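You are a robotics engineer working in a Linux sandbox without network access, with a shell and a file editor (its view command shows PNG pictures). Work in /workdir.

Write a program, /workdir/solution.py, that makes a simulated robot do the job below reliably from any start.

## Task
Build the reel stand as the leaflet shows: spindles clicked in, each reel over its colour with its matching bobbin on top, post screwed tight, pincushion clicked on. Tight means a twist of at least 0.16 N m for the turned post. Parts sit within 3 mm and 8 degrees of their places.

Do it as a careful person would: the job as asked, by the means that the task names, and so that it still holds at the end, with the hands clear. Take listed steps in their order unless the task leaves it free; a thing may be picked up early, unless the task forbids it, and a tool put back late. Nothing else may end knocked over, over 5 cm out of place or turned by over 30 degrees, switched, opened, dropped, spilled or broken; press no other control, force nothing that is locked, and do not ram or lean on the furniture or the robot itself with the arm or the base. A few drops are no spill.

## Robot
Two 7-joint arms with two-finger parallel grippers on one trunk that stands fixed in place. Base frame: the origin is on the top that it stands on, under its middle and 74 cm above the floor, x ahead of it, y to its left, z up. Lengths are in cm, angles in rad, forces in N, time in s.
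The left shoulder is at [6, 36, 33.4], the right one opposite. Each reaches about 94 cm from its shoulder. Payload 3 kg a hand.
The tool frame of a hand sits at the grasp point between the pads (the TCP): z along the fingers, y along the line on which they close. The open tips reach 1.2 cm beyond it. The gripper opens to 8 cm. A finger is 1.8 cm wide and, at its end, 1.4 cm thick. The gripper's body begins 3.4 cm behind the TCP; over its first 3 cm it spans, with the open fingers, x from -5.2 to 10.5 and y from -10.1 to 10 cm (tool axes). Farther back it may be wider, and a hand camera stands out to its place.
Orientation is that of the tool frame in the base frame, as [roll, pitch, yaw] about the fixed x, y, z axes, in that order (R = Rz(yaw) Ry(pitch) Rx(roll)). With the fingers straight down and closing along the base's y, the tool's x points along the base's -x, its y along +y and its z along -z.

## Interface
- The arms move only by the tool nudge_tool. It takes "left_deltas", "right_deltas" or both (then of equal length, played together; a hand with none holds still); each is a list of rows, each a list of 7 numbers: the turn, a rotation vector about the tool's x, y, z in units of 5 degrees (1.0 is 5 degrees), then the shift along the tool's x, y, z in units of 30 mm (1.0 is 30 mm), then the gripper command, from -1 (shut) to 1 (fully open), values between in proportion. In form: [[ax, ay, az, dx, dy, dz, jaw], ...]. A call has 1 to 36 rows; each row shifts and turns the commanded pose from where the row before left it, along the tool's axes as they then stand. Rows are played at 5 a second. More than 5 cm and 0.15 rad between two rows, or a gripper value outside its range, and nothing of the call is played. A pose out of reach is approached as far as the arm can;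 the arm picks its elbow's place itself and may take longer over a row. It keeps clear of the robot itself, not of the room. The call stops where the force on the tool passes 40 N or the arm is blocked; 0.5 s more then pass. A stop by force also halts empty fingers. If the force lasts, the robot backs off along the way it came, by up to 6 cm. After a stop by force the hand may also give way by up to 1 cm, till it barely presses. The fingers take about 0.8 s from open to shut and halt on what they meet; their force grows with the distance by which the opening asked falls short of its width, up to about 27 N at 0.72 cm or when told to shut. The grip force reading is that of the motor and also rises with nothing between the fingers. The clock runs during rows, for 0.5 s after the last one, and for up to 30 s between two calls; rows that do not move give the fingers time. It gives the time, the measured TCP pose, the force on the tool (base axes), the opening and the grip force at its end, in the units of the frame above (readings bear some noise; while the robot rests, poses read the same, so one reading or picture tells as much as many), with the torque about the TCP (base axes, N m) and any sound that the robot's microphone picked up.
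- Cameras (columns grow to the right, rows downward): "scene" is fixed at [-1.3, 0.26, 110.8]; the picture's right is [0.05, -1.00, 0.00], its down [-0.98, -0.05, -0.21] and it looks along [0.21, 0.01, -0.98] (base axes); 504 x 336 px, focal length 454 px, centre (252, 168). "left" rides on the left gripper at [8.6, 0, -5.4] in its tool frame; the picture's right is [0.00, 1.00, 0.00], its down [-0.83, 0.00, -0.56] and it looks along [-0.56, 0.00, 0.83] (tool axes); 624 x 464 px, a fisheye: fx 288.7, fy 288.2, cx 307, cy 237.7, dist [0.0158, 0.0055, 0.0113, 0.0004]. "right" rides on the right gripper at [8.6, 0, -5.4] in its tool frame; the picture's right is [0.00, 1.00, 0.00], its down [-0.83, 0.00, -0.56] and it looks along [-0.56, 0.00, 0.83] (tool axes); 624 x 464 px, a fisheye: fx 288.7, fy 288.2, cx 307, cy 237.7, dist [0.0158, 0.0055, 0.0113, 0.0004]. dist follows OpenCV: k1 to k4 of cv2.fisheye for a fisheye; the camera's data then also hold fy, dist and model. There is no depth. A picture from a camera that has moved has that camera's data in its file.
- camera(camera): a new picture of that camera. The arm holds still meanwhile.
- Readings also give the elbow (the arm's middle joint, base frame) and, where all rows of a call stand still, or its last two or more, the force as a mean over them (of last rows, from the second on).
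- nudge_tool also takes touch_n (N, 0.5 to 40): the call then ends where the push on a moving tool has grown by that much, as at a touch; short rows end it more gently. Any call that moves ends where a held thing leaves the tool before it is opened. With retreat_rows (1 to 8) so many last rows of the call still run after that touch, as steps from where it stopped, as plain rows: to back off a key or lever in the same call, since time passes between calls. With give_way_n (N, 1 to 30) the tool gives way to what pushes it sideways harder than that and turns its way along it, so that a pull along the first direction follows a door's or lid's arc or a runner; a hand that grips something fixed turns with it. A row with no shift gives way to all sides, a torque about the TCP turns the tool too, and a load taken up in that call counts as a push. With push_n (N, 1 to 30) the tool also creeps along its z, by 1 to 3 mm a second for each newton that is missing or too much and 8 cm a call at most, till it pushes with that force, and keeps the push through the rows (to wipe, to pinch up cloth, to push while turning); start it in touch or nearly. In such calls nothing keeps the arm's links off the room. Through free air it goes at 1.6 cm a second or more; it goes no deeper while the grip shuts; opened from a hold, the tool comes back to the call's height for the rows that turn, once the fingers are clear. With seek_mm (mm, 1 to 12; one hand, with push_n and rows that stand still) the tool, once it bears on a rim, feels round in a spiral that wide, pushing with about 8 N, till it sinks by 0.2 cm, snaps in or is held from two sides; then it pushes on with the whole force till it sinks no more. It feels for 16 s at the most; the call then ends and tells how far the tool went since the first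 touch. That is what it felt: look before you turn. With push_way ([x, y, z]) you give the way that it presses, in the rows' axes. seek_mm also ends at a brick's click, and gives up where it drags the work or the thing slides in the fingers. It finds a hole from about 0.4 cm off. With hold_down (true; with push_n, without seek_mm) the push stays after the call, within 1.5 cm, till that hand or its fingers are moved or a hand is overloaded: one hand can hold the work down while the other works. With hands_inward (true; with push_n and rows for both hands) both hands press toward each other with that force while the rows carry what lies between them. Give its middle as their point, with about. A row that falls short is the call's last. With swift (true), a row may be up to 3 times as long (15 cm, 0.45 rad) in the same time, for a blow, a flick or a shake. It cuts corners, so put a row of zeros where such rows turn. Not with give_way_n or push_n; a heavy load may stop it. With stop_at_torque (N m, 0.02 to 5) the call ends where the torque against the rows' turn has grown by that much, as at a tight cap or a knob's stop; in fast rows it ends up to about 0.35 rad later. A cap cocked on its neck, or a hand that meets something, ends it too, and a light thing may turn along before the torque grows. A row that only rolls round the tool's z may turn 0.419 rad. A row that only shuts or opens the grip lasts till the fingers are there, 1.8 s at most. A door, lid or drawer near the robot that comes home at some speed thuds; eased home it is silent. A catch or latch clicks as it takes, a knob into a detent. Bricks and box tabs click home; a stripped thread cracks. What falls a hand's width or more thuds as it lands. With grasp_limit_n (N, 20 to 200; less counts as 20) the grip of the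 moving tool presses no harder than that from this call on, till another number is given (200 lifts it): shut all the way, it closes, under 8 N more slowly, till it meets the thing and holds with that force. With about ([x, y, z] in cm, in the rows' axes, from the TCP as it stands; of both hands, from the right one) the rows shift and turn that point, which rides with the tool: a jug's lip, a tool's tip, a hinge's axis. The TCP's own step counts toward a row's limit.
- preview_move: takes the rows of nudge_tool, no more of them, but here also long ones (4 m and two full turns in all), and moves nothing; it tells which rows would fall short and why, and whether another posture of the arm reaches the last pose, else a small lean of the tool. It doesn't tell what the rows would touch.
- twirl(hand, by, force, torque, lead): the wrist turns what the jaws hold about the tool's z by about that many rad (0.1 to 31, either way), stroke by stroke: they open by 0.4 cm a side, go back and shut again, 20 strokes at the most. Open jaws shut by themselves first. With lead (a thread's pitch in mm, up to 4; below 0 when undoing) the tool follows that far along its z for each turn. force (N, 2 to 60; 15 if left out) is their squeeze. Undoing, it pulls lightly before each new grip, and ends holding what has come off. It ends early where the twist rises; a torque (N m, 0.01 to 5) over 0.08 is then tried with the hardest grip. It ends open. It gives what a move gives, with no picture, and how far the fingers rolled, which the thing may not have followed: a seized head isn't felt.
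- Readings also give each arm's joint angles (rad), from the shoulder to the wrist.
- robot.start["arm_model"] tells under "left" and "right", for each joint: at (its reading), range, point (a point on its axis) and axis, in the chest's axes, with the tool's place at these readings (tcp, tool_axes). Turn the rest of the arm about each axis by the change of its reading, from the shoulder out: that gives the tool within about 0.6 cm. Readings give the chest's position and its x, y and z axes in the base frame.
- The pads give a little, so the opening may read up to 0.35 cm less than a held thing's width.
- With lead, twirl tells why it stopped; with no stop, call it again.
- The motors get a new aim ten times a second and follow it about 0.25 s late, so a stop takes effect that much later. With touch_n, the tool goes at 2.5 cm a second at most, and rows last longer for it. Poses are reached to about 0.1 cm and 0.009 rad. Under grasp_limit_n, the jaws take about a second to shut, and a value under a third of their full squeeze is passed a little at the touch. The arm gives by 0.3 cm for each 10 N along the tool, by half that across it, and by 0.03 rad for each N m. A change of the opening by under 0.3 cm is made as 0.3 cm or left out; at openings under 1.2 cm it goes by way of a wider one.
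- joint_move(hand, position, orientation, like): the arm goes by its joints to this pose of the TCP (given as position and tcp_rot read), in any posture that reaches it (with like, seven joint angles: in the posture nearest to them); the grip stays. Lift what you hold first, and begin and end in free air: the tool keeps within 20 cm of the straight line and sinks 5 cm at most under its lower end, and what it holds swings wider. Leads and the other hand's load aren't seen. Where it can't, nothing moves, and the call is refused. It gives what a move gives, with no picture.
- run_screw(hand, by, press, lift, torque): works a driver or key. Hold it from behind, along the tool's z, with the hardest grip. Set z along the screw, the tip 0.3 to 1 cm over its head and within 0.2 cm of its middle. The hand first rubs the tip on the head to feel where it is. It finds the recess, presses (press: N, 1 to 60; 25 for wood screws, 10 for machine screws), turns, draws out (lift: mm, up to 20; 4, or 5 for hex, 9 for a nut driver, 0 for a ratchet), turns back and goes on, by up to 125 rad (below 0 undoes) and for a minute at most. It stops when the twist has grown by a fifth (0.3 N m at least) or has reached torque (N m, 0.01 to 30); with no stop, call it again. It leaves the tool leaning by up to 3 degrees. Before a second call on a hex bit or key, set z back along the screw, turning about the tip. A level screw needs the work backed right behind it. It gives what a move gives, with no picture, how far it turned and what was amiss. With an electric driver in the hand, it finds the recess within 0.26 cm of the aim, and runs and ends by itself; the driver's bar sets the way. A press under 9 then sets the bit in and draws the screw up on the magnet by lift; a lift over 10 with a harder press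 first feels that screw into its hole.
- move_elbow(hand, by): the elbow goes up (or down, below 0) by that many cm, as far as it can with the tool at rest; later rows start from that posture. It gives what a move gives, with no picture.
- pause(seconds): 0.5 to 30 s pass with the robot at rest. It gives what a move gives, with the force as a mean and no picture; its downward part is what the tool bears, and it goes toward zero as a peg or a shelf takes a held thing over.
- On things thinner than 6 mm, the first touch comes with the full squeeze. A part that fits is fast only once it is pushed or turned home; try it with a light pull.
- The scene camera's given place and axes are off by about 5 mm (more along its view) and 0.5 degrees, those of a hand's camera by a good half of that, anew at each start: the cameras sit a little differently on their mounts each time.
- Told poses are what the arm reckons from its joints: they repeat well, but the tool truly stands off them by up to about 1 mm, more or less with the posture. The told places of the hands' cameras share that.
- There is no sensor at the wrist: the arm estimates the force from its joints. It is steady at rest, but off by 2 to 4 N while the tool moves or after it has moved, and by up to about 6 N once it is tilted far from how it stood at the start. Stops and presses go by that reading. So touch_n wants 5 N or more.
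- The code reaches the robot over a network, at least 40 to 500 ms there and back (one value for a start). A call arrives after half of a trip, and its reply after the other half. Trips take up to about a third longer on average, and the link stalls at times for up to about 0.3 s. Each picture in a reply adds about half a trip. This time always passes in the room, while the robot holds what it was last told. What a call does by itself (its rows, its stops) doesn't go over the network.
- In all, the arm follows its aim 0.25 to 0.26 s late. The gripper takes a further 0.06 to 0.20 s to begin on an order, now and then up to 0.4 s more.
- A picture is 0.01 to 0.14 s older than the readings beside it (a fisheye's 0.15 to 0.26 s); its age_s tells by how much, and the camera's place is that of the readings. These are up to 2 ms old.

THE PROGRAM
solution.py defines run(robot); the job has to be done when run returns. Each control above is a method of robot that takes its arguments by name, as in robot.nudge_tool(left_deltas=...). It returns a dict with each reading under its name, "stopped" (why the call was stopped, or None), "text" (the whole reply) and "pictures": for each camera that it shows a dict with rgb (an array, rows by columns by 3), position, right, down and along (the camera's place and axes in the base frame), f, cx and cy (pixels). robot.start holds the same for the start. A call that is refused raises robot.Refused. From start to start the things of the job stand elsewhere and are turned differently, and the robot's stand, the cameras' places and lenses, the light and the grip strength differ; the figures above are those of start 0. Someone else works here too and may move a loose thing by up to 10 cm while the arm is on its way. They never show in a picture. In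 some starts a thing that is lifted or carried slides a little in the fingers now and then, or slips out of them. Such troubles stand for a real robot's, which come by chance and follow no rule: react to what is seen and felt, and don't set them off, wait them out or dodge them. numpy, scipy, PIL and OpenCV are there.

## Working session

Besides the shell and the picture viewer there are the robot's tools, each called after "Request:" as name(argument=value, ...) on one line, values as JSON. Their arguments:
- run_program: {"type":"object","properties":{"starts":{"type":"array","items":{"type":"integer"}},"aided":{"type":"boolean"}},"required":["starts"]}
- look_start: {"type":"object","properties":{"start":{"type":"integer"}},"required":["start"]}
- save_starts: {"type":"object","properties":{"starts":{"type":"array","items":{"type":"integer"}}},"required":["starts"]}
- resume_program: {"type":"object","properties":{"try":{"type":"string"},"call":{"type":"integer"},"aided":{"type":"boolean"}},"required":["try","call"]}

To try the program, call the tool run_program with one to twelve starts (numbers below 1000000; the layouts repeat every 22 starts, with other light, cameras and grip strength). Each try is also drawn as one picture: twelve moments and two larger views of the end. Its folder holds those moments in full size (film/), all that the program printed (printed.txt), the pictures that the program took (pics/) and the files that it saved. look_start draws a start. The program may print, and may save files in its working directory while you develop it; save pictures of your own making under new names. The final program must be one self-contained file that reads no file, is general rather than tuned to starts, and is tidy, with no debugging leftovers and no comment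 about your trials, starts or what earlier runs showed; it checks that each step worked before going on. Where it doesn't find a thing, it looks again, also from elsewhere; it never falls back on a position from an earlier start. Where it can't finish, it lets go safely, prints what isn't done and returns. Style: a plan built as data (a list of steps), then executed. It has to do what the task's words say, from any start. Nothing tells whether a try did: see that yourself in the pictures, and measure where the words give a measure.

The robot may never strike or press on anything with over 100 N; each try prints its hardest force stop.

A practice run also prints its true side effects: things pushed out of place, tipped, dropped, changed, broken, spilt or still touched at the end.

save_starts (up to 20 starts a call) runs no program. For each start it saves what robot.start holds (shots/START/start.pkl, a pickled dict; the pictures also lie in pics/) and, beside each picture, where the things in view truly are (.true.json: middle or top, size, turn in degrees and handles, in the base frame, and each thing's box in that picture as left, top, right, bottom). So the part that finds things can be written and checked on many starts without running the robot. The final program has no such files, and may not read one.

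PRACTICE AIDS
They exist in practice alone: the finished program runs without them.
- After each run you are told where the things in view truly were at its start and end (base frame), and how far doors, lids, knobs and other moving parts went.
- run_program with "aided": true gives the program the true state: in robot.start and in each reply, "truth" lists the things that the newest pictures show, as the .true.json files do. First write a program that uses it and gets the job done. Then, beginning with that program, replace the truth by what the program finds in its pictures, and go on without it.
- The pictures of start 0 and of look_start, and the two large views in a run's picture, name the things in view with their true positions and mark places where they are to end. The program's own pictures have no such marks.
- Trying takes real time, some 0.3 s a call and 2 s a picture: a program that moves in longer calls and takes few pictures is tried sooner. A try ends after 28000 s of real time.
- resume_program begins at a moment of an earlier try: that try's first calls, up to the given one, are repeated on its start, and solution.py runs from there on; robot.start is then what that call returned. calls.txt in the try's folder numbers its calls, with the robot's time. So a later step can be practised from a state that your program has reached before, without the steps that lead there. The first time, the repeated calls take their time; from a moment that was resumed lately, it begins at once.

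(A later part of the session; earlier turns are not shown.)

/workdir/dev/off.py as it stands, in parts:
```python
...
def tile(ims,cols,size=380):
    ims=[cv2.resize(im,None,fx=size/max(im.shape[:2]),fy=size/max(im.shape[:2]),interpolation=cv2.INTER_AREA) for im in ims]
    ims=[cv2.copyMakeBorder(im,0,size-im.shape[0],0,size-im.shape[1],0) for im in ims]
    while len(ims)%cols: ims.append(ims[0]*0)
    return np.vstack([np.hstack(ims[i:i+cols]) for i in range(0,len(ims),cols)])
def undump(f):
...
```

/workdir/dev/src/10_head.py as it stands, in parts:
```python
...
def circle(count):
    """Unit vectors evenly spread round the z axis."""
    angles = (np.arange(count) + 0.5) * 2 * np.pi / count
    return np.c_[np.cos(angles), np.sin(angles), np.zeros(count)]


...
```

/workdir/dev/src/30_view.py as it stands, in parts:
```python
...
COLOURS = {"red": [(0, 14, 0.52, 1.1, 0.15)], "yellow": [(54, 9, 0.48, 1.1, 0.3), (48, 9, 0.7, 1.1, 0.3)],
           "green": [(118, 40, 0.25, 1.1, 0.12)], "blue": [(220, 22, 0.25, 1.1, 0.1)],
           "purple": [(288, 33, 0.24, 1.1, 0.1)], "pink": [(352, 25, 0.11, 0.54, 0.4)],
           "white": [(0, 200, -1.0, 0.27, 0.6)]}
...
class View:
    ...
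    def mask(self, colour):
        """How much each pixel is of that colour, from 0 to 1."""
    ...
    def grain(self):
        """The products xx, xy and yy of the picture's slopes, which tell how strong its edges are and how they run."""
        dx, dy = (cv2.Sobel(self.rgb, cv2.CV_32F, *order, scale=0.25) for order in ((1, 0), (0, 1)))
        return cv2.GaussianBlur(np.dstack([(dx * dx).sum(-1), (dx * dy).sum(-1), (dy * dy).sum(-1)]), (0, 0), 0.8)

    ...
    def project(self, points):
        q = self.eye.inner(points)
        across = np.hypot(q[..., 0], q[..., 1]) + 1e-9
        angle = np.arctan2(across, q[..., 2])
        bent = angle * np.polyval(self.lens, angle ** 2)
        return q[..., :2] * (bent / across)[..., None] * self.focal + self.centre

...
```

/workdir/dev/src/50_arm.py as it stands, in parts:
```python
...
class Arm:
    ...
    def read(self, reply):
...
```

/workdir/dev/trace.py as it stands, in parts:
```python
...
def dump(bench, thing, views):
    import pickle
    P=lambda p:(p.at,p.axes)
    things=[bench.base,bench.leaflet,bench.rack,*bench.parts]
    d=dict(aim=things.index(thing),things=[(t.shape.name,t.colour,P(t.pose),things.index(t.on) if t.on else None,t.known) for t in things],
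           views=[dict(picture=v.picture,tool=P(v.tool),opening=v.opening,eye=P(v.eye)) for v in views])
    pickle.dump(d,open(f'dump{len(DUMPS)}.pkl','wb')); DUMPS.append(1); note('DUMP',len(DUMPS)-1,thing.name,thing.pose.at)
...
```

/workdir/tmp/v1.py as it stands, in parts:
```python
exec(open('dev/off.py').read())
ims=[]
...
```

Request:
run_program(starts=[46,48,52,55], aided=true)

```text
start 46: the program ran to its end; ended at 640 s after 480 calls; force stops 0; side effects: none; picture: runs/031_start46/film.png
truly, at the start (base frame, cm): stepped base middle [30.7, -0.6, 2.4], turned -77.0 degrees; red reel middle [29.1, 27.2, 2.3], turned -176.0 degrees; red bobbin middle [9.5, -19.1, 0.6], turned 158.0 degrees; yellow reel middle [18.2, 16.7, 2.3], turned -180.0 degrees; yellow bobbin middle [14.5, -23.4, 0.6], turned -160.0 degrees; green reel middle [22.4, 36.0, 2.3], turned -160.0 degrees; green bobbin middle [14.8, -10.9, 0.6], turned -166.0 degrees; blue reel middle [28.8, 35.4, 2.3], turned 176.0 degrees; blue bobbin middle [29.0, -26.3, 0.6], turned -178.0 degrees; purple reel middle [15.8, 10.2, 2.3], turned -165.0 degrees; purple bobbin middle [20.8, -21.8, 0.6], turned 146.0 degrees; pink reel middle [9.1, 13.7, 2.3], turned 155.0 degrees; pink bobbin middle [28.7, -20.8, 0.6], turned -176.0 degrees; spindle middle [34.6, -23.4, 5.4], turned -171.0 degrees; spindle middle [35.3, -27.6, 5.4], turned -171.0 degrees; spindle middle [36.0, -31.7, 5.4], turned -171.0 degrees
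truly, at the end (base frame, cm): stepped base middle [30.7, -0.6, 2.4], turned -77.0 degrees; red reel middle [29.1, 27.2, 2.3], turned -176.0 degrees; red bobbin middle [34.9, -6.6, 3.0], turned -166.0 degrees; yellow reel middle [32.2, -3.4, 7.1], turned 160.0 degrees; yellow bobbin middle [20.8, 9.8, 0.6], turned 159.0 degrees; green reel middle [25.9, 20.0, 2.3], turned 170.0 degrees; green bobbin middle [14.8, -10.9, 0.6], turned -166.0 degrees; blue reel middle [28.8, 35.4, 2.3], turned 176.0 degrees; blue bobbin middle [29.0, -26.3, 0.6], turned -178.0 degrees; purple reel middle [15.8, 10.2, 2.3], turned -165.0 degrees; purple bobbin middle [20.8, -21.8, 0.6], turned 146.0 degrees; pink reel middle [22.3, -17.1, 2.3], turned 125.0 degrees; pink bobbin middle [28.7, -20.8, 0.6], turned -176.0 degrees; spindle middle [34.6, -23.4, 5.4], turned -171.0 degrees; spindle middle [38.0, -24.5, 2.5], turned 177.0 degrees; spindle middle [33.8, -16.3, 2.1], turned -89.0 degrees
spindle [20. -6.  0.] None thud
spindle [32.3 -7.5  0. ] None thud
no way green reel
yellow reel [32.7 -0.2  0. ] None thud
red bobbin [35.5 -7.8  0. ] None thud
yellow bobbin [18.  4.  0.] None thud
spindle [ 37.6 -28.2  -0. ] None thud
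post [38. 18.  0.] None thud
red pincushion [38. 32.  0.] None thud
pink reel [ 18. -16.   0.] None thud

start 48: the program ran to its end; ended at 559 s after 390 calls; force stops 0; side effects: none; picture: runs/031_start48/film.png
truly, at the start (base frame, cm): stepped base middle [33.9, 0.1, 2.4], turned -97.0 degrees; red reel middle [33.7, 25.6, 2.3], turned 159.0 degrees; red bobbin middle [16.8, -30.8, 0.6], turned 165.0 degrees; yellow reel middle [12.3, 5.1, 2.3], turned 167.0 degrees; yellow bobbin middle [30.1, -34.9, 0.6], turned -164.0 degrees; green reel middle [29.0, 37.4, 2.3], turned 180.0 degrees; green bobbin middle [16.2, -17.1, 0.6], turned 178.0 degrees; blue reel middle [30.5, 31.5, 2.3], turned -171.0 degrees; blue bobbin middle [28.5, -26.5, 0.6], turned -169.0 degrees; purple reel middle [20.7, 11.1, 2.3], turned -173.0 degrees; purple bobbin middle [25.7, -18.0, 0.6], turned -159.0 degrees; pink reel middle [16.2, 26.2, 2.3], turned -157.0 degrees; pink bobbin middle [21.5, -23.5, 0.6], turned -153.0 degrees; spindle middle [35.9, -24.7, 5.4], turned -172.0 degrees; spindle middle [36.4, -28.8, 5.4], turned -172.0 degrees; spindle middle [37.0, -33.0, 5.4], turned -172.0 degrees
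truly, at the end (base frame, cm): stepped base middle [33.8, 0.2, 2.4], turned -98.0 degrees; red reel middle [33.7, 25.6, 2.3], turned 159.0 degrees; red bobbin middle [35.8, -6.5, 3.0], turned -124.0 degrees; yellow reel middle [12.3, 5.1, 2.3], turned 167.0 degrees; yellow bobbin middle [29.7, -36.0, 0.6], turned 163.0 degrees; green reel middle [27.4, 16.8, 1.6], turned -140.0 degrees; green bobbin middle [16.2, -17.1, 0.6], turned 178.0 degrees; blue reel middle [30.5, 31.5, 2.3], turned -171.0 degrees; blue bobbin middle [28.5, -26.5, 0.6], turned -169.0 degrees; purple reel middle [20.7, 11.1, 2.3], turned -173.0 degrees; purple bobbin middle [25.7, -18.0, 0.6], turned -159.0 degrees; pink reel middle [22.1, 22.0, 2.3], turned -171.0 degrees; pink bobbin middle [21.5, -23.5, 0.6], turned -153.0 degrees; spindle middle [35.8, -24.7, 5.4], turned -172.0 degrees; spindle middle [36.4, -28.8, 5.4], turned -172.0 degrees; spindle middle [29.2, -4.7, 2.9], turned -93.0 degrees
spindle [20.  2.  0.] None thud
spindle [32.9 -6.8  0. ] None thud
green reel [22. 20.  0.] None thud
trouble there is no room for the fingers at the yellow reel
red bobbin [35.8 -8.2  0. ] None thud
yellow bobbin [ 28. -34.   0.] None thud
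trouble the spindle is not where it was
post [40. 20.  0.] None thud
no way red pincushion
no way pink reel

start 52: the program ran to its end; ended at 664 s after 430 calls; force stops 0; side effects: none; picture: runs/031_start52/film.png
truly, at the start (base frame, cm): stepped base middle [26.9, -0.6, 2.4], turned -94.0 degrees; red reel middle [43.7, 12.7, 2.3], turned 154.0 degrees; yellow bobbin middle [39.6, -33.1, 0.6], turned -153.0 degrees; green reel middle [21.3, 32.4, 2.3], turned -178.0 degrees; green bobbin middle [21.6, -20.0, 0.6], turned -160.0 degrees; blue reel middle [33.3, 23.8, 2.3], turned 177.0 degrees; blue bobbin middle [29.4, -25.1, 0.6], turned -165.0 degrees; purple reel middle [26.6, 18.3, 2.3], turned 177.0 degrees; purple bobbin middle [26.0, -18.5, 0.6], turned -150.0 degrees; pink reel middle [38.2, 22.4, 2.3], turned 173.0 degrees; spindle middle [36.3, -18.5, 5.4], turned 171.0 degrees; spindle middle [35.6, -22.7, 5.4], turned 171.0 degrees; spindle middle [34.9, -26.8, 5.4], turned 171.0 degrees; spindle middle [40.4, -19.2, 5.4], turned 171.0 degrees; spindle middle [39.8, -23.3, 5.4], turned 171.0 degrees; spindle middle [39.1, -27.5, 5.4], turned 171.0 degrees
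truly, at the end (base frame, cm): stepped base middle [26.9, -0.6, 2.4], turned -94.0 degrees; red reel middle [43.7, 12.7, 2.3], turned 154.0 degrees; red bobbin middle [27.6, -7.1, 3.4], turned -106.0 degrees; yellow reel middle [26.0, -2.7, 6.9], turned 155.0 degrees; yellow bobbin middle [28.1, -33.9, 0.6], turned -153.0 degrees; green reel middle [25.9, 28.0, 2.3], turned 144.0 degrees; green bobbin middle [21.6, -20.0, 0.6], turned -160.0 degrees; blue reel middle [33.3, 23.8, 2.3], turned 177.0 degrees; blue bobbin middle [29.4, -25.1, 0.6], turned -165.0 degrees; purple reel middle [26.6, 18.3, 2.3], turned 177.0 degrees; purple bobbin middle [26.0, -18.5, 0.6], turned -150.0 degrees; pink reel middle [11.9, 13.0, 1.6], turned 154.0 degrees; pink bobbin middle [17.0, -11.0, 0.6], turned -167.0 degrees; spindle middle [23.8, -2.1, 5.8], turned -157.0 degrees; spindle middle [24.2, 3.8, 5.8], turned -159.0 degrees; spindle middle [37.8, 3.9, 0.6], turned -137.0 degrees
spindle [40. -2.  0.] None thud
spindle [26.4 -7.6  0.1] None thud
no way green reel
yellow reel [28.8 -0.7  0.1] None thud
red bobbin [29.3 -8.8  0.1] None thud
yellow bobbin [ 28. -34.   0.] None thud
spindle [ 37.7 -22.   -0. ] None thud
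trouble there is no room for the fingers at the post
red pincushion [40. 32.  0.] None thud
pink reel [14. 16.  0.] None thud

start 55: the program ran to its end; ended at 652 s after 460 calls; force stops 0; side effects: none; picture: runs/031_start55/film.png
truly, at the start (base frame, cm): stepped base middle [27.9, -0.2, 2.4], turned -97.0 degrees; red reel middle [29.9, 26.3, 2.3], turned 157.0 degrees; red bobbin middle [19.7, -30.0, 0.6], turned -165.0 degrees; yellow reel middle [11.2, 9.9, 2.3], turned -177.0 degrees; yellow bobbin middle [24.6, -32.7, 0.6], turned 166.0 degrees; green reel middle [13.2, 20.1, 2.3], turned 153.0 degrees; blue reel middle [18.6, 32.1, 2.3], turned -174.0 degrees; blue bobbin middle [16.5, -18.2, 0.6], turned 155.0 degrees; purple reel middle [31.8, 20.5, 2.3], turned -153.0 degrees; pink reel middle [22.5, 23.3, 2.3], turned -147.0 degrees; pink bobbin middle [24.4, -20.9, 0.6], turned 169.0 degrees; spindle middle [30.9, -21.0, 5.4], turned -180.0 degrees; spindle middle [30.9, -25.2, 5.4], turned -180.0 degrees; spindle middle [31.0, -29.4, 5.4], turned -180.0 degrees; spindle middle [35.1, -21.0, 5.4], turned -180.0 degrees; spindle middle [35.1, -25.2, 5.4], turned -180.0 degrees
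truly, at the end (base frame, cm): stepped base middle [27.9, -0.2, 2.4], turned -97.0 degrees; red reel middle [29.9, 26.3, 2.3], turned 157.0 degrees; red bobbin middle [19.7, -30.0, 0.6], turned -165.0 degrees; yellow reel middle [29.6, -1.1, 7.1], turned -173.0 degrees; yellow bobbin middle [42.0, -33.8, 0.6], turned 17.0 degrees; green reel middle [9.1, 4.9, 1.6], turned 134.0 degrees; green bobbin middle [9.6, -18.3, 0.6], turned 180.0 degrees; blue reel middle [18.6, 32.1, 2.3], turned -174.0 degrees; blue bobbin middle [16.5, -18.2, 0.6], turned 155.0 degrees; purple reel middle [31.8, 20.5, 2.3], turned -153.0 degrees; purple bobbin middle [14.7, -23.3, 0.6], turned -170.0 degrees; pink reel middle [32.3, 32.2, 1.6], turned -122.0 degrees; pink bobbin middle [24.4, -20.9, 0.6], turned 169.0 degrees; spindle middle [31.0, -21.1, 5.4], turned -179.0 degrees; spindle middle [38.7, -30.7, 2.3], turned -108.0 degrees; spindle middle [30.8, -8.5, 2.9], turned -88.0 degrees
spindle [38. -6.  0.] None thud
spindle [27.2 -7.2  0. ] None thud
green reel [16. 16.  0.] None thud
yellow reel [30.  -0.5  0. ] None thud
trouble the red bobbin is not where it was
no way yellow bobbin
spindle [ 33.1 -26.3  -0. ] None thud
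post [44. 20.  0.] None thud
red pincushion [38. 30.  0.] None thud
pink reel [28. 34.  0.] None thud
```

```bash
cd /workdir && mkdir -p data/r031 && for s in 46 48 52 55; do mkdir -p data/r031/s$s; cp runs/031_start$s/*.pkl runs/031_start$s/log.txt runs/031_start$s/calls.txt data/r031/s$s/; done; cat > tmp/v2.py <<'EOF'
exec(open('dev/off.py').read())
for s in sys.argv[1:]:
    ims=[]
    for f in sorted(glob.glob(f'data/r031/s{s}/dump*.pkl'),key=lambda f:int(re.findall(r'dump(\d+)',f)[0])):
        vs,aim,others=undump(f)
        print(f,aim.name,aim.pose.at,len(vs))
        v=vs[min(1,len(vs)-1)]
        im=np.clip(v.rgb,0,255).astype(np.uint8)[::-1,::-1,::-1].copy()[90:,60:-60].copy()
        cv2.putText(im,f[-9:-4]+' '+aim.name,(3,18),0,0.6,(255,0,255),2)
        ims.append(im)
    while len(ims)%3: ims.append(ims[0]*0)
    cv2.imwrite(f'tmp/a{s}.png',np.vstack([np.hstack(ims[i:i+3]) for i in range(0,len(ims),3)]))
EOF
python3 tmp/v2.py 46 48 52 55; grep -h -B3 TROUBLE data/r031/*/log.txt | head; grep -v '^   \[' data/r031/s46/log.txt | sed -n '/DUMP 1/,/DUMP 2/p'
```

```text
data/r031/s46/dump0.pkl spindle [20. -6. 12.] 4
data/r031/s46/dump1.pkl spindle [32.322 -7.467 12.026] 4
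data/r031/s46/dump2.pkl yellow reel [32.698 -0.196 12.026] 4
data/r031/s46/dump3.pkl red bobbin [35.47  -7.767 12.026] 4
data/r031/s46/dump4.pkl yellow bobbin [18.  4. 12.] 4
data/r031/s46/dump5.pkl spindle [ 37.632 -28.211  12.   ] 4
data/r031/s46/dump6.pkl post [38. 18. 12.] 4
data/r031/s46/dump7.pkl red pincushion [38. 32. 12.] 4
data/r031/s46/dump8.pkl pink reel [ 18. -16.  12.] 3
data/r031/s48/dump0.pkl spindle [20.  2. 12.] 4
data/r031/s48/dump1.pkl spindle [32.916 -6.802 12.001] 4
data/r031/s48/dump2.pkl green reel [22. 20. 12.] 4
data/r031/s48/dump3.pkl red bobbin [35.756 -8.193 12.001] 4
data/r031/s48/dump4.pkl yellow bobbin [ 28. -34.  12.] 4
data/r031/s48/dump5.pkl post [40. 20. 12.] 4
data/r031/s52/dump0.pkl spindle [40. -2. 12.] 4
data/r031/s52/dump1.pkl spindle [26.364 -7.581 12.06 ] 4
data/r031/s52/dump2.pkl yellow reel [28.807 -0.723 12.06 ] 4
data/r031/s52/dump3.pkl red bobbin [29.294 -8.77  12.06 ] 4
data/r031/s52/dump4.pkl yellow bobbin [ 28. -34.  12.] 4
data/r031/s52/dump5.pkl spindle [ 37.709 -21.986  12.   ] 4
data/r031/s52/dump6.pkl red pincushion [40. 32. 12.] 4
data/r031/s52/dump7.pkl pink reel [14. 16. 12.] 2
data/r031/s55/dump0.pkl spindle [38. -6. 12.] 4
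data/r031/s55/dump1.pkl spindle [27.158 -7.213 12.034] 4
data/r031/s55/dump2.pkl green reel [16. 16. 12.] 3
data/r031/s55/dump3.pkl yellow reel [29.977 -0.501 12.034] 4
data/r031/s55/dump4.pkl spindle [ 33.104 -26.253  12.   ] 3
data/r031/s55/dump5.pkl post [44. 20. 12.] 4
data/r031/s55/dump6.pkl red pincushion [38. 30. 12.] 4
data/r031/s55/dump7.pkl pink reel [28. 34. 12.] 4
DUMP 1 spindle [32.322 -7.467 12.026]
find green reel 1 2.0 [22.45 36.01 -0.  ] [ 0.08 -0.   -0.  ] 0.86
find red pincushion 1 11.0 [35.28 31.47 -0.  ] [0. 0. 0.] 0.0
find post 1 11.0 [27.72 23.32  0.  ] [-6.74  2.13 -0.  ] 0.37
take green reel right (0.45, 0.3, 0) -3.01 room 1.24 strain 0.92
find green reel 1 2.0 [22.47 36.01 -0.  ] [ 0.03  0.   -0.  ] 0.86
find red pincushion 1 11.0 [30.8  30.09 -0.  ] [-4.48 -1.38  0.  ] 0.23
find post 1 11.0 [23.41 19.71  0.  ] [-11.05  -1.49  -0.  ] 0.37
find post 1 11.0 [30.56 31.11  0.  ] [-3.9   9.91 -0.  ] 0.42
held [ 1.235 -0.014  3.267] [-0.06   0.015  0.04 ] [-0.442 -0.    -0.897] 0.99
find yellow reel 1 2.0 [18.24 16.7  -0.  ] [ 0.04  0.06 -0.  ] 0.8
take yellow reel right (0, 0, 0) 2.09 room 1.98 strain 0.43
find yellow reel 1 2.0 [18.25 16.66 -0.  ] [ 0.   -0.04  0.  ] 0.84
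find post 1 11.0 [27.72 24.03  0.  ] [-6.75  2.83 -0.  ] 0.47
DUMP 2 yellow reel [32.698 -0.196 12.026]
```

View /workdir/tmp/a46.png

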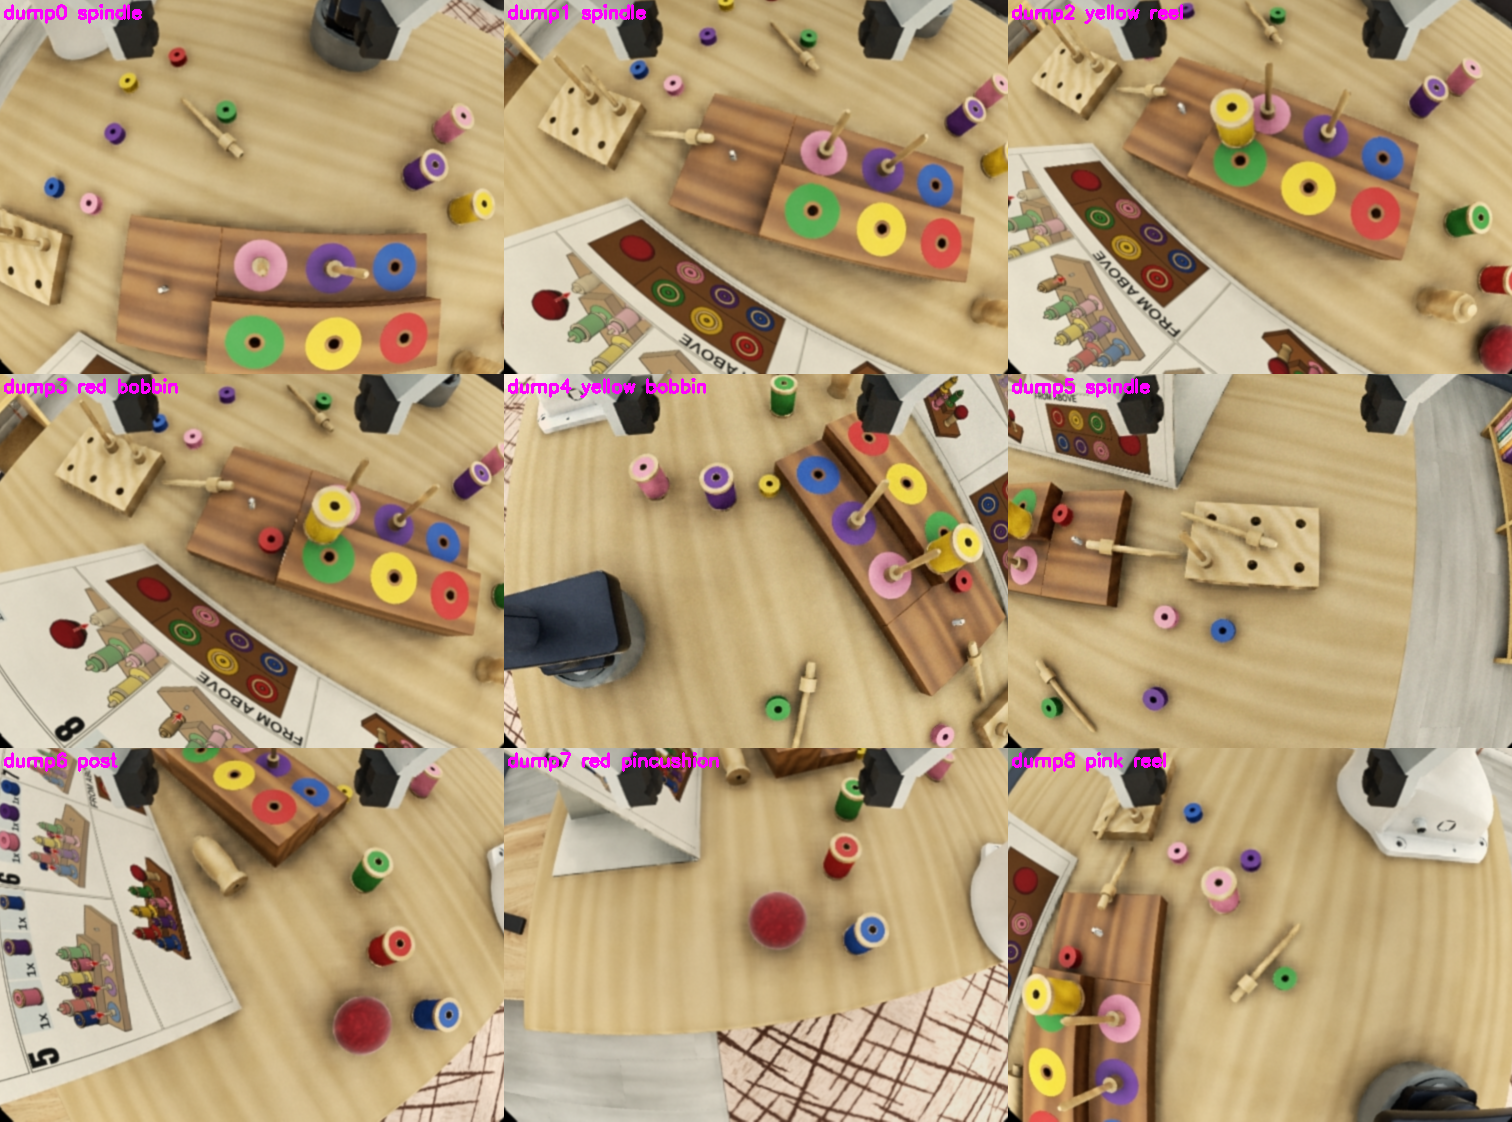

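View /workdir/tmp/a55.png

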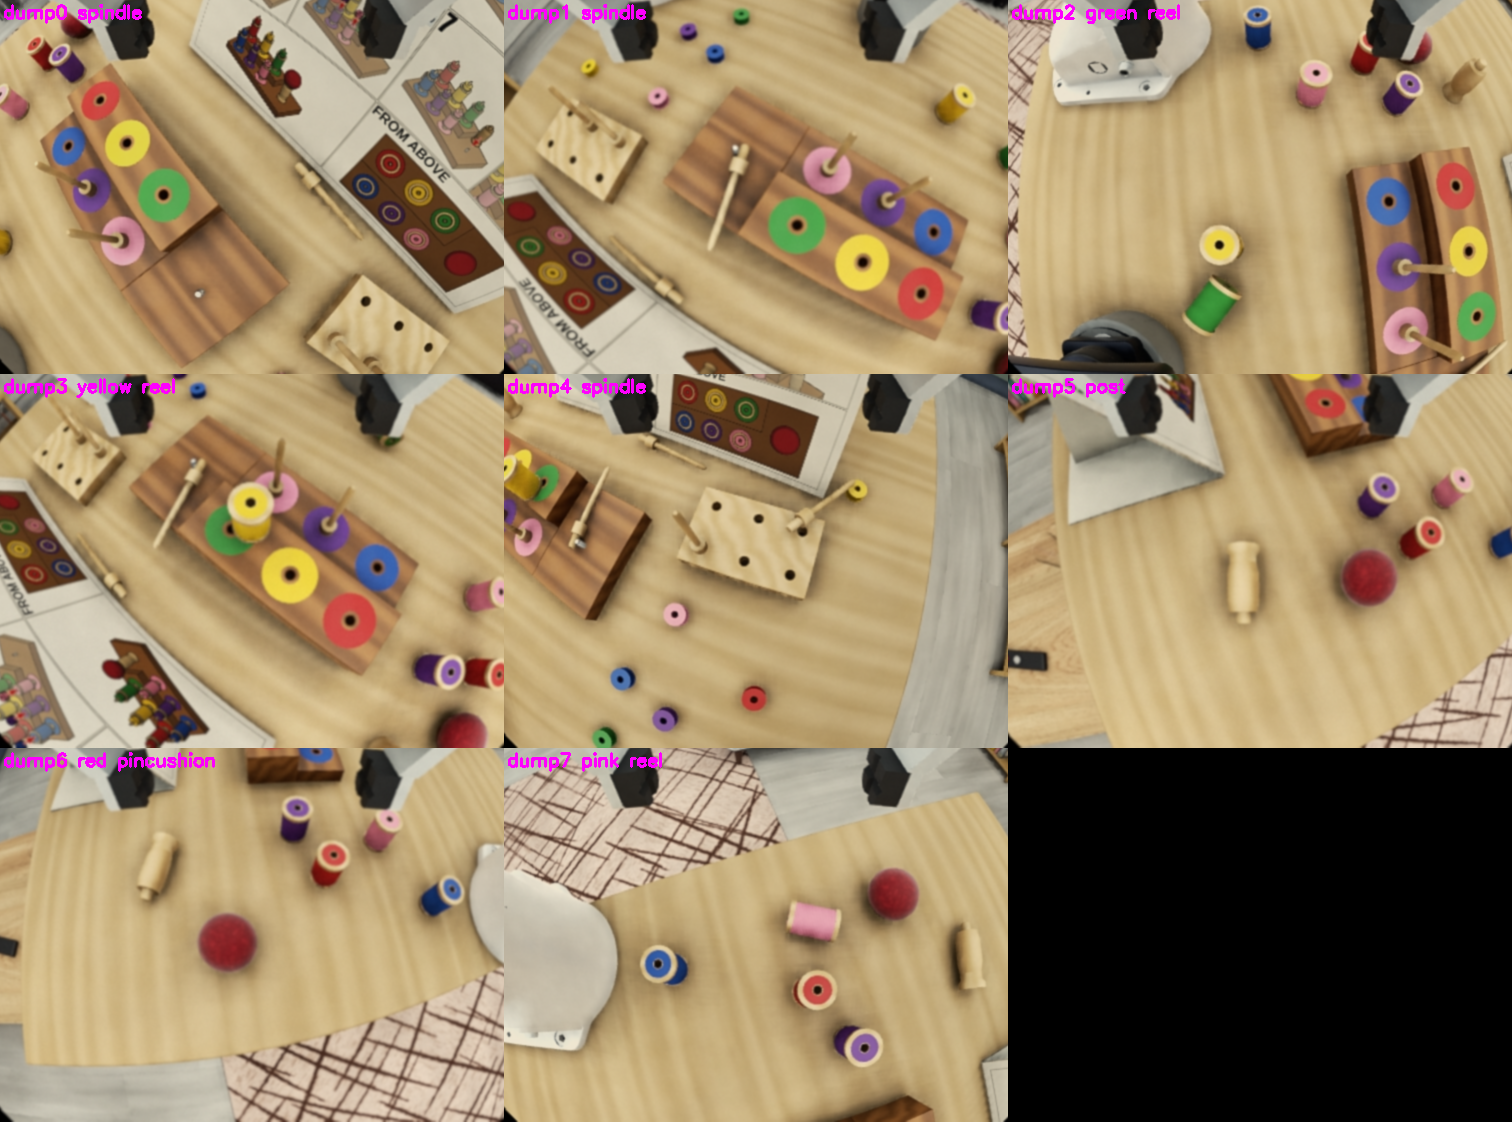

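View /workdir/tmp/a48.png

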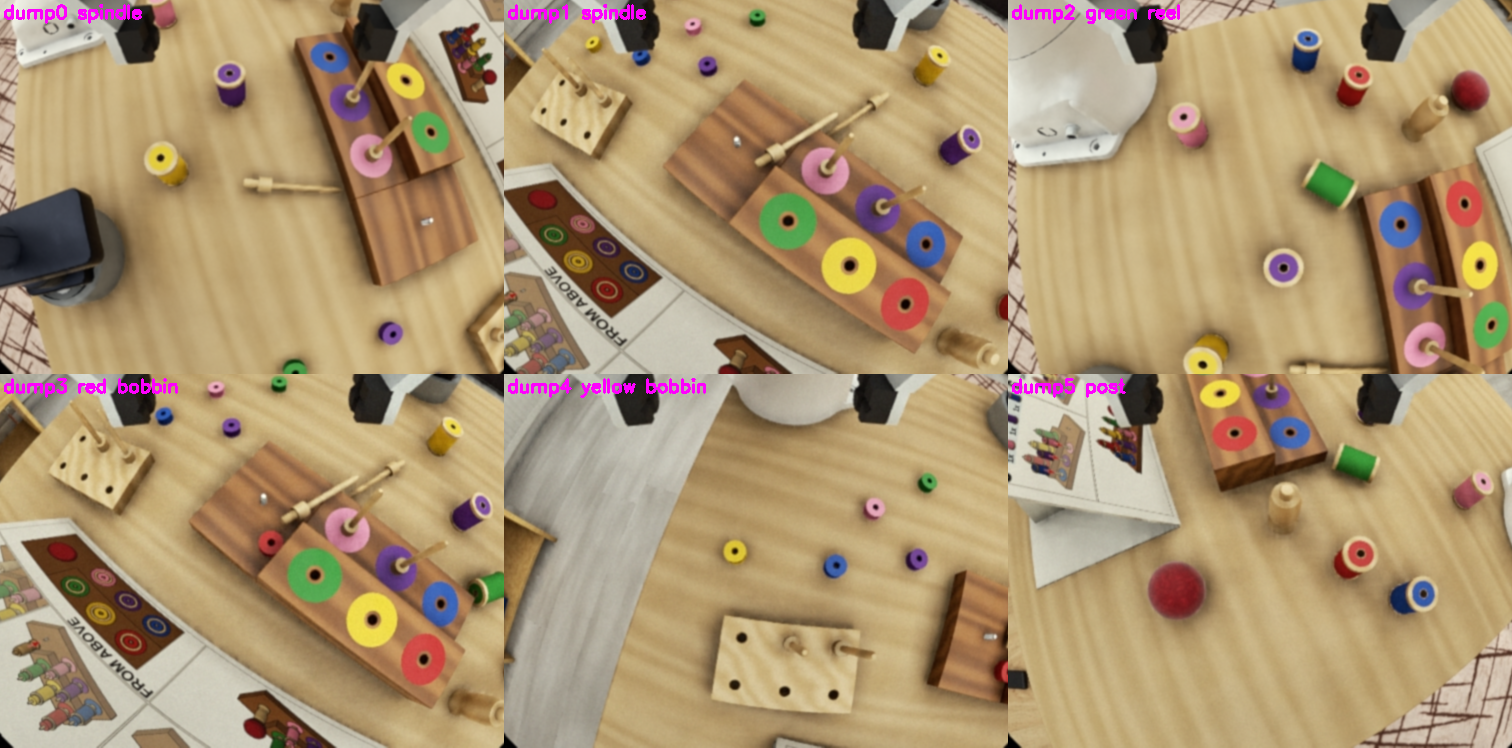

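View /workdir/tmp/a52.png

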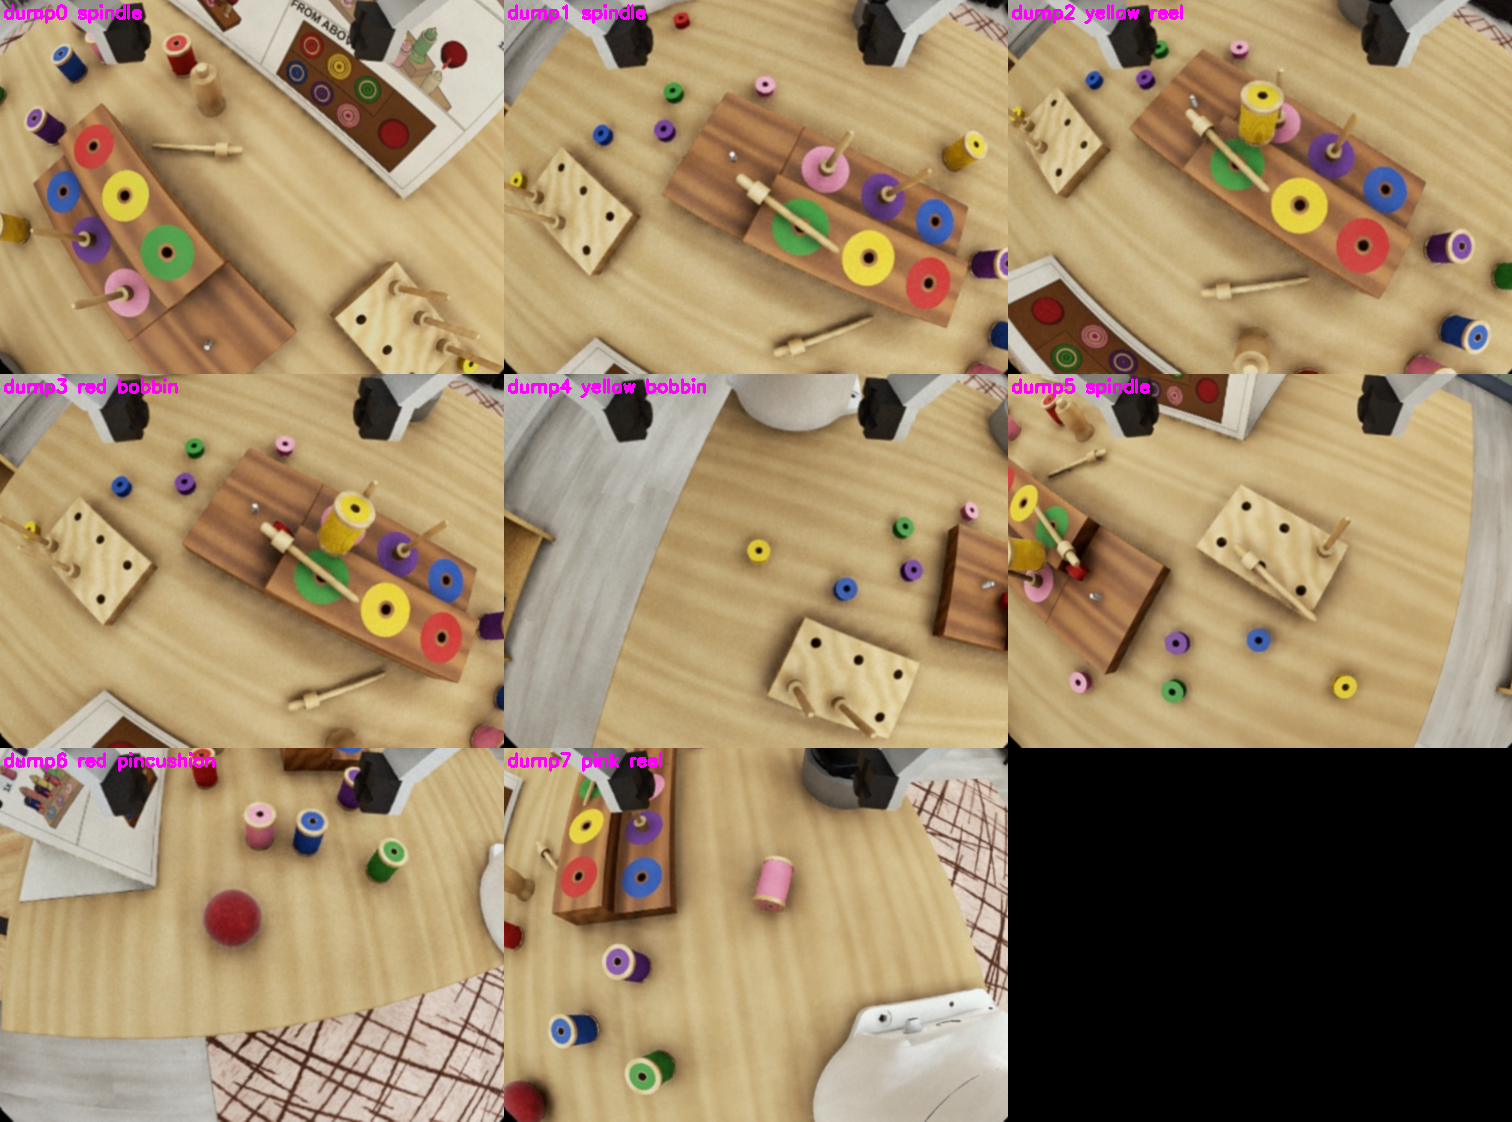

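```bash
cd /workdir && cat > tmp/v3.py <<'EOF'
exec(open('dev/off.py').read())
ims=[]
for f,p in (('s48/dump2',(27.4,16.8,1.6)),('s52/dump7',(11.9,13,1.6)),('s55/dump2',(9.1,4.9,1.6)),('s55/dump7',(32.3,32.2,1.6))):
    vs,aim,others=undump(f'data/r031/{f}.pkl')
    for v in (vs*2)[:4]:
        u=v.project(np.array(p,float)).astype(int)
        im=np.clip(v.rgb,0,255).astype(np.uint8)[max(u[1]-45,0):u[1]+45,max(u[0]-45,0):u[0]+45,::-1]
        ims.append(cv2.resize(im,(300,300),interpolation=cv2.INTER_CUBIC))
cv2.imwrite('tmp/a.png',tile(ims,4,300))
EOF
python3 tmp/v3.py
```

```text
(no output)
```

View /workdir/tmp/a.png

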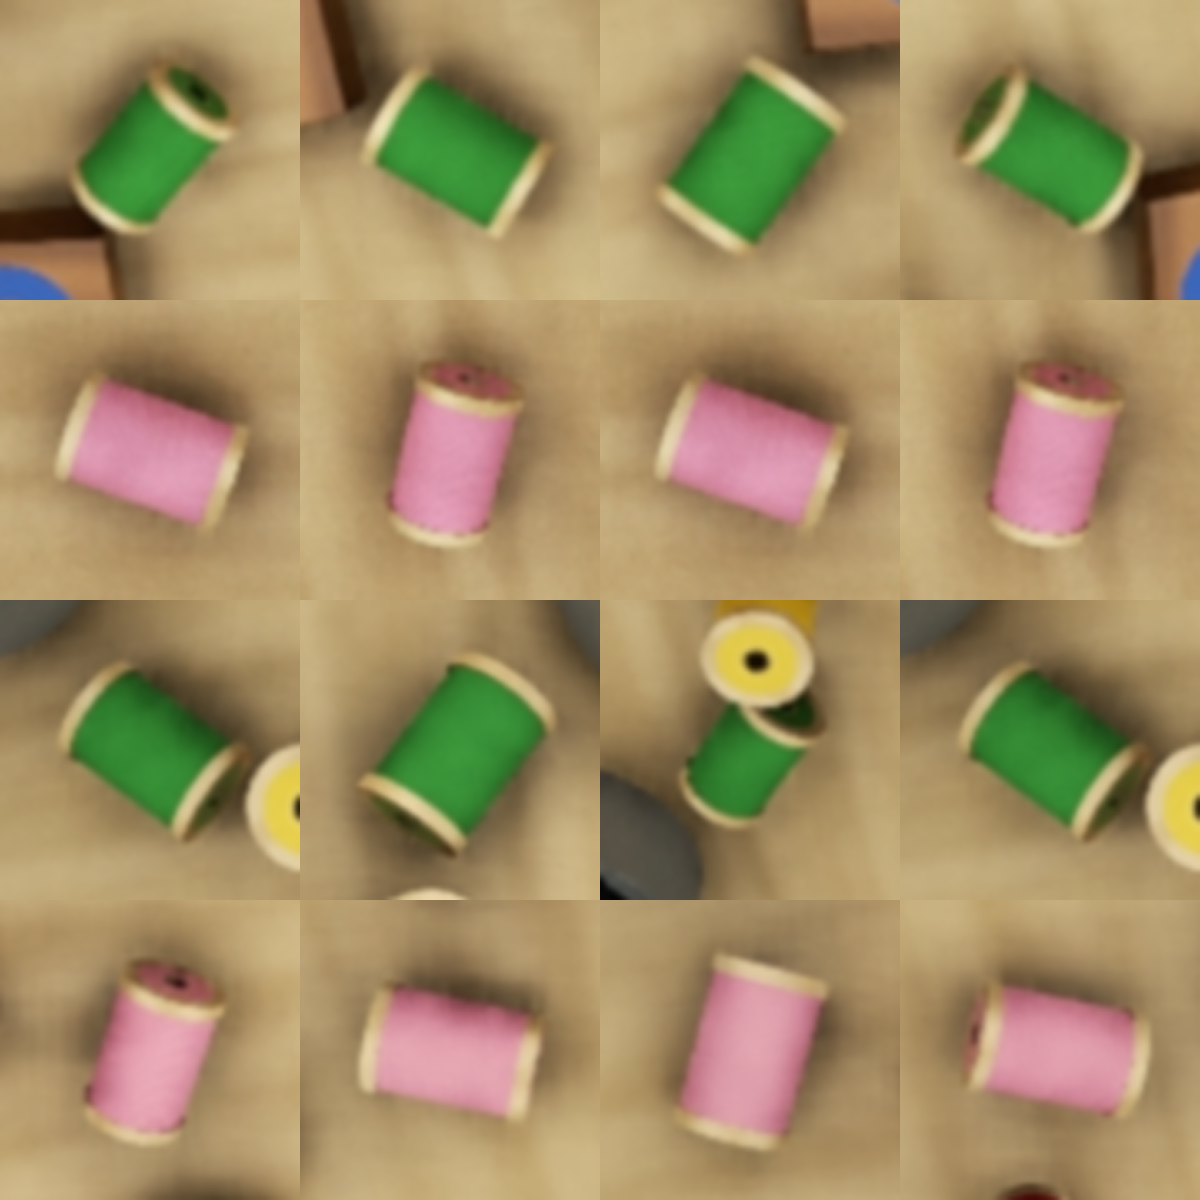

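```bash
cd /workdir && cat > tmp/f1.py <<'EOF'
exec(open('dev/off.py').read())
def ridges(view, radius):
    """pairs of parallel edges 2*radius px apart"""
    xx, xy, yy = cv2.split(view.grain)
    best = np.zeros_like(xx)
    for u, v, _ in circle(24)[:12]:
        across = xx*u*u + 2*xy*u*v + yy*v*v
        sharp = np.clip((np.sqrt(np.abs(across)) - 2*np.sqrt(np.abs(xx+yy-across)))/7, 0, 1).astype(np.float32)
        def side(d):
            return np.max([cv2.warpAffine(sharp, np.array([[1,0,k*d*u],[0,1,k*d*v]]), sharp.shape[::-1]) for k in (0.7,0.85,1,1.15,1.3)],axis=0)
        best = np.maximum(best, np.minimum(side(radius), side(-radius)))
    return best
ims=[]
for f,r in (('s46/dump0',3.3),('s46/dump5',3.3),('s55/dump0',3.3),('s46/dump6',14)):
    vs,aim,others=undump(f'data/r031/{f}.pkl')
    v=vs[1]
    t=time.time(); R=ridges(v,r); print(time.time()-t)
    E=np.clip(np.sqrt(v.grain[...,0]+v.grain[...,2])/20,0,1)
    ims.append(np.hstack([np.clip(v.rgb,0,255).astype(np.uint8)[:,:,::-1]]+[cv2.cvtColor((x*255).astype(np.uint8),cv2.COLOR_GRAY2BGR) for x in (E,R)])[::-1][100:])
cv2.imwrite('tmp/a.png',np.vstack(ims))
EOF
python3 tmp/f1.py
```

```text
0.1329975128173828
0.10883879661560059
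0.10751509666442871
0.10419225692749023
```

View /workdir/tmp/a.png

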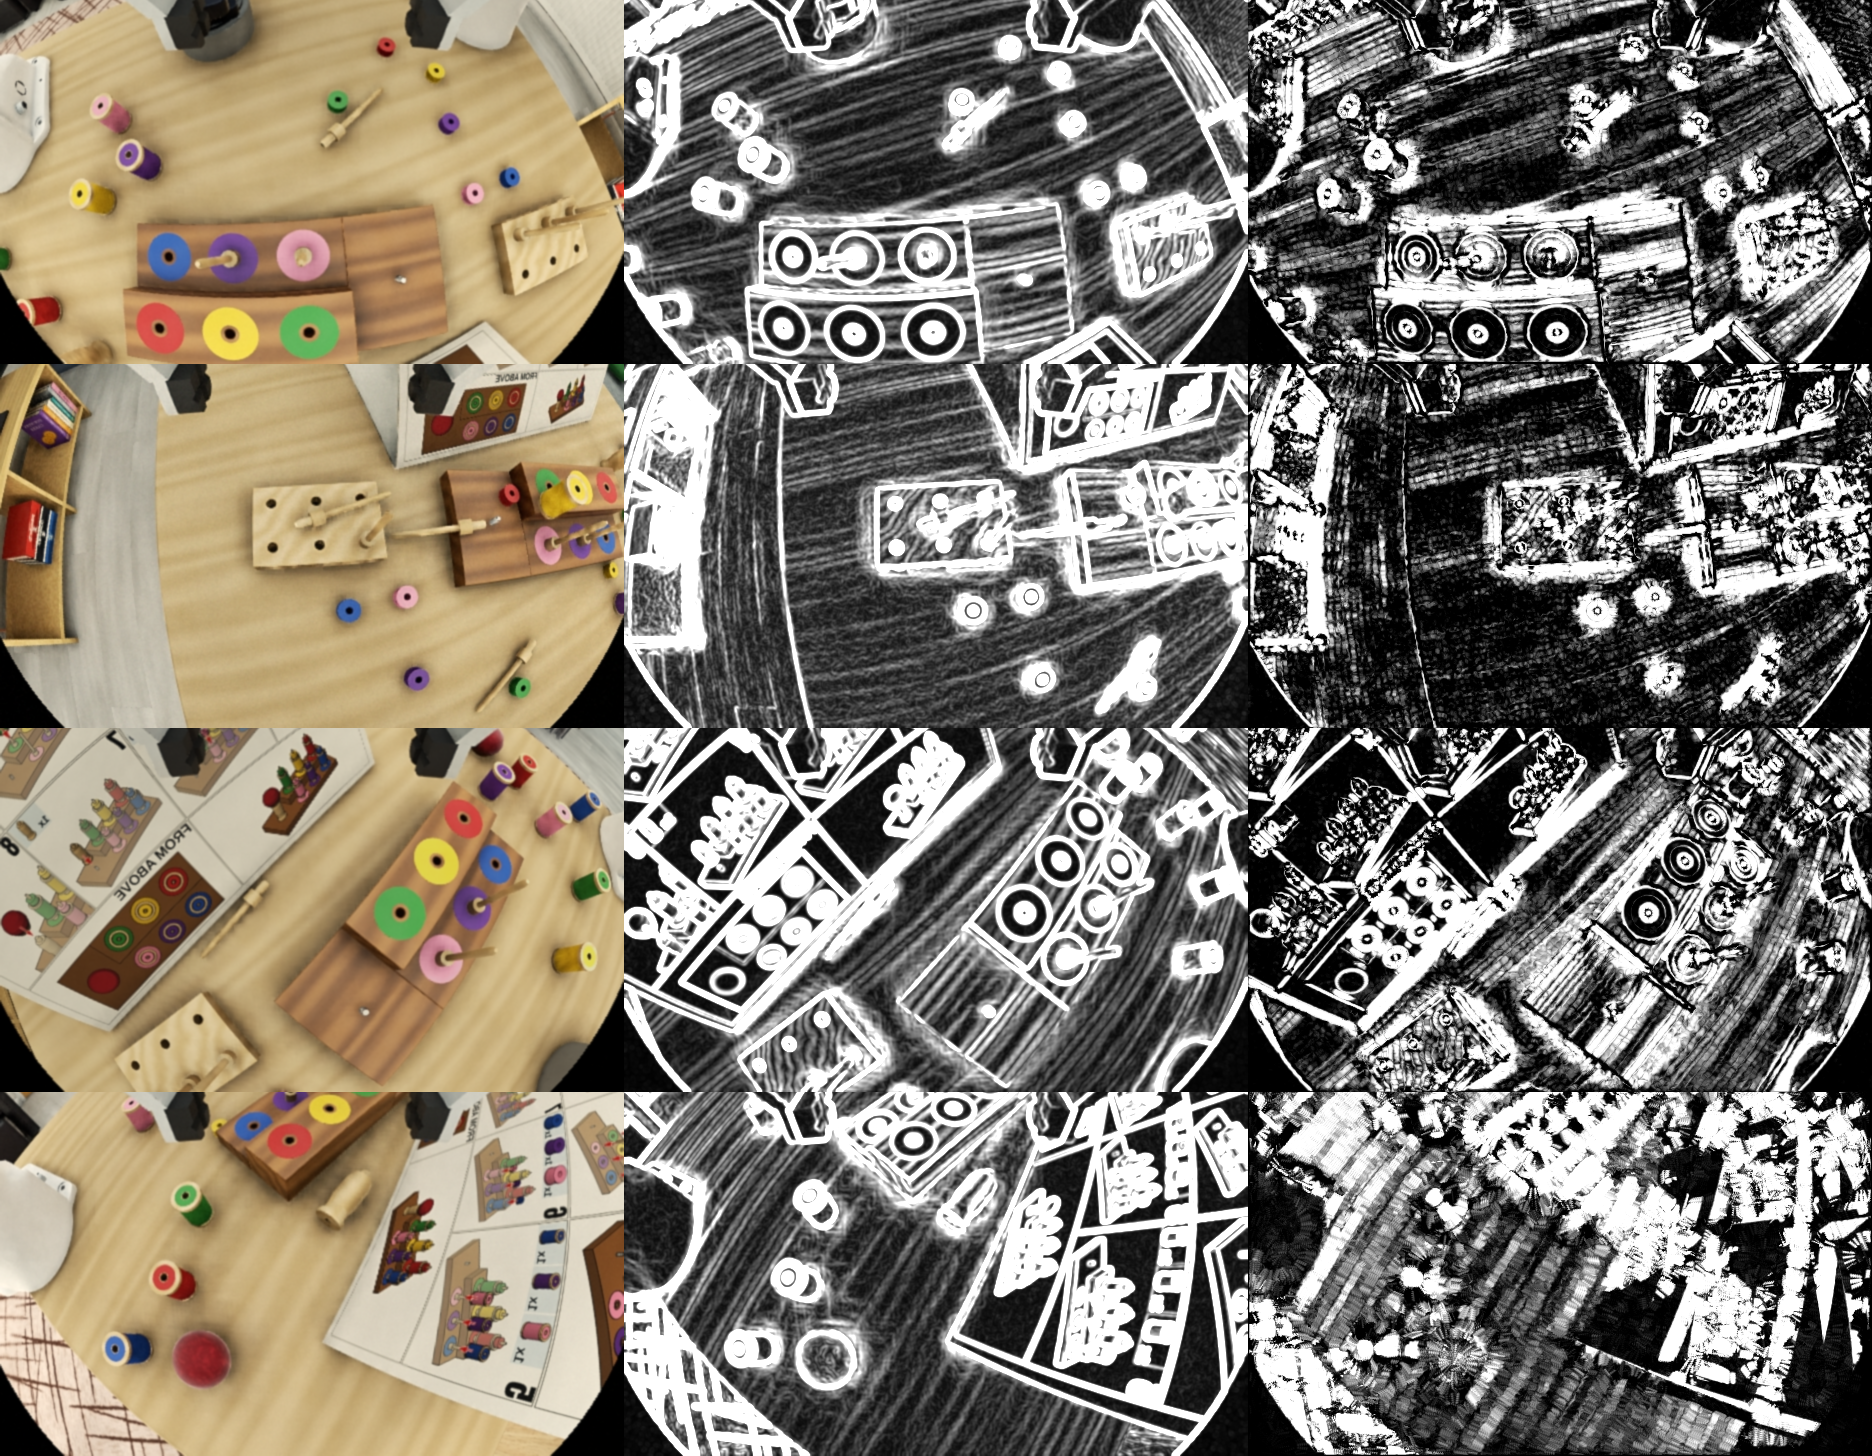

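```bash
cd /workdir && cat > tmp/f1.py <<'EOF'
exec(open('dev/off.py').read())
COLOURS['']=[(38,11,0.2,0.66,0.35)]
ims=[]
for f,r in (('r031/s46/dump0',3.3),('r031/s46/dump5',3.3),('r031/s55/dump0',3.3),('r031/s46/dump6',14),('r027/s45/dump0',3.3),('r031/s48/dump5',14)):
    vs,aim,others=undump(f'data/{f}.pkl')
    v=vs[1]
    g=v.rgb[...,1]
    k=cv2.getStructuringElement(cv2.MORPH_ELLIPSE,(int(r*1.5+3)*2+1,)*2)
    T=np.clip(np.maximum(cv2.morphologyEx(g,cv2.MORPH_TOPHAT,k),0*cv2.morphologyEx(g,cv2.MORPH_BLACKHAT,k))/40,0,1)*v.mask('')
    E=np.clip(np.sqrt(v.grain[...,0]+v.grain[...,2])/50,0,1)
    E=cv2.blur(E,(int(r*1.2)*2+1,)*2)*v.mask('')
    ims.append(np.hstack([np.clip(v.rgb,0,255).astype(np.uint8)[:,:,::-1]]+[cv2.cvtColor((x*255).astype(np.uint8),cv2.COLOR_GRAY2BGR) for x in (E,T)])[::-1][130:420])
cv2.imwrite('tmp/a.png',np.vstack(ims))
EOF
python3 tmp/f1.py
```

```text
(no output)
```

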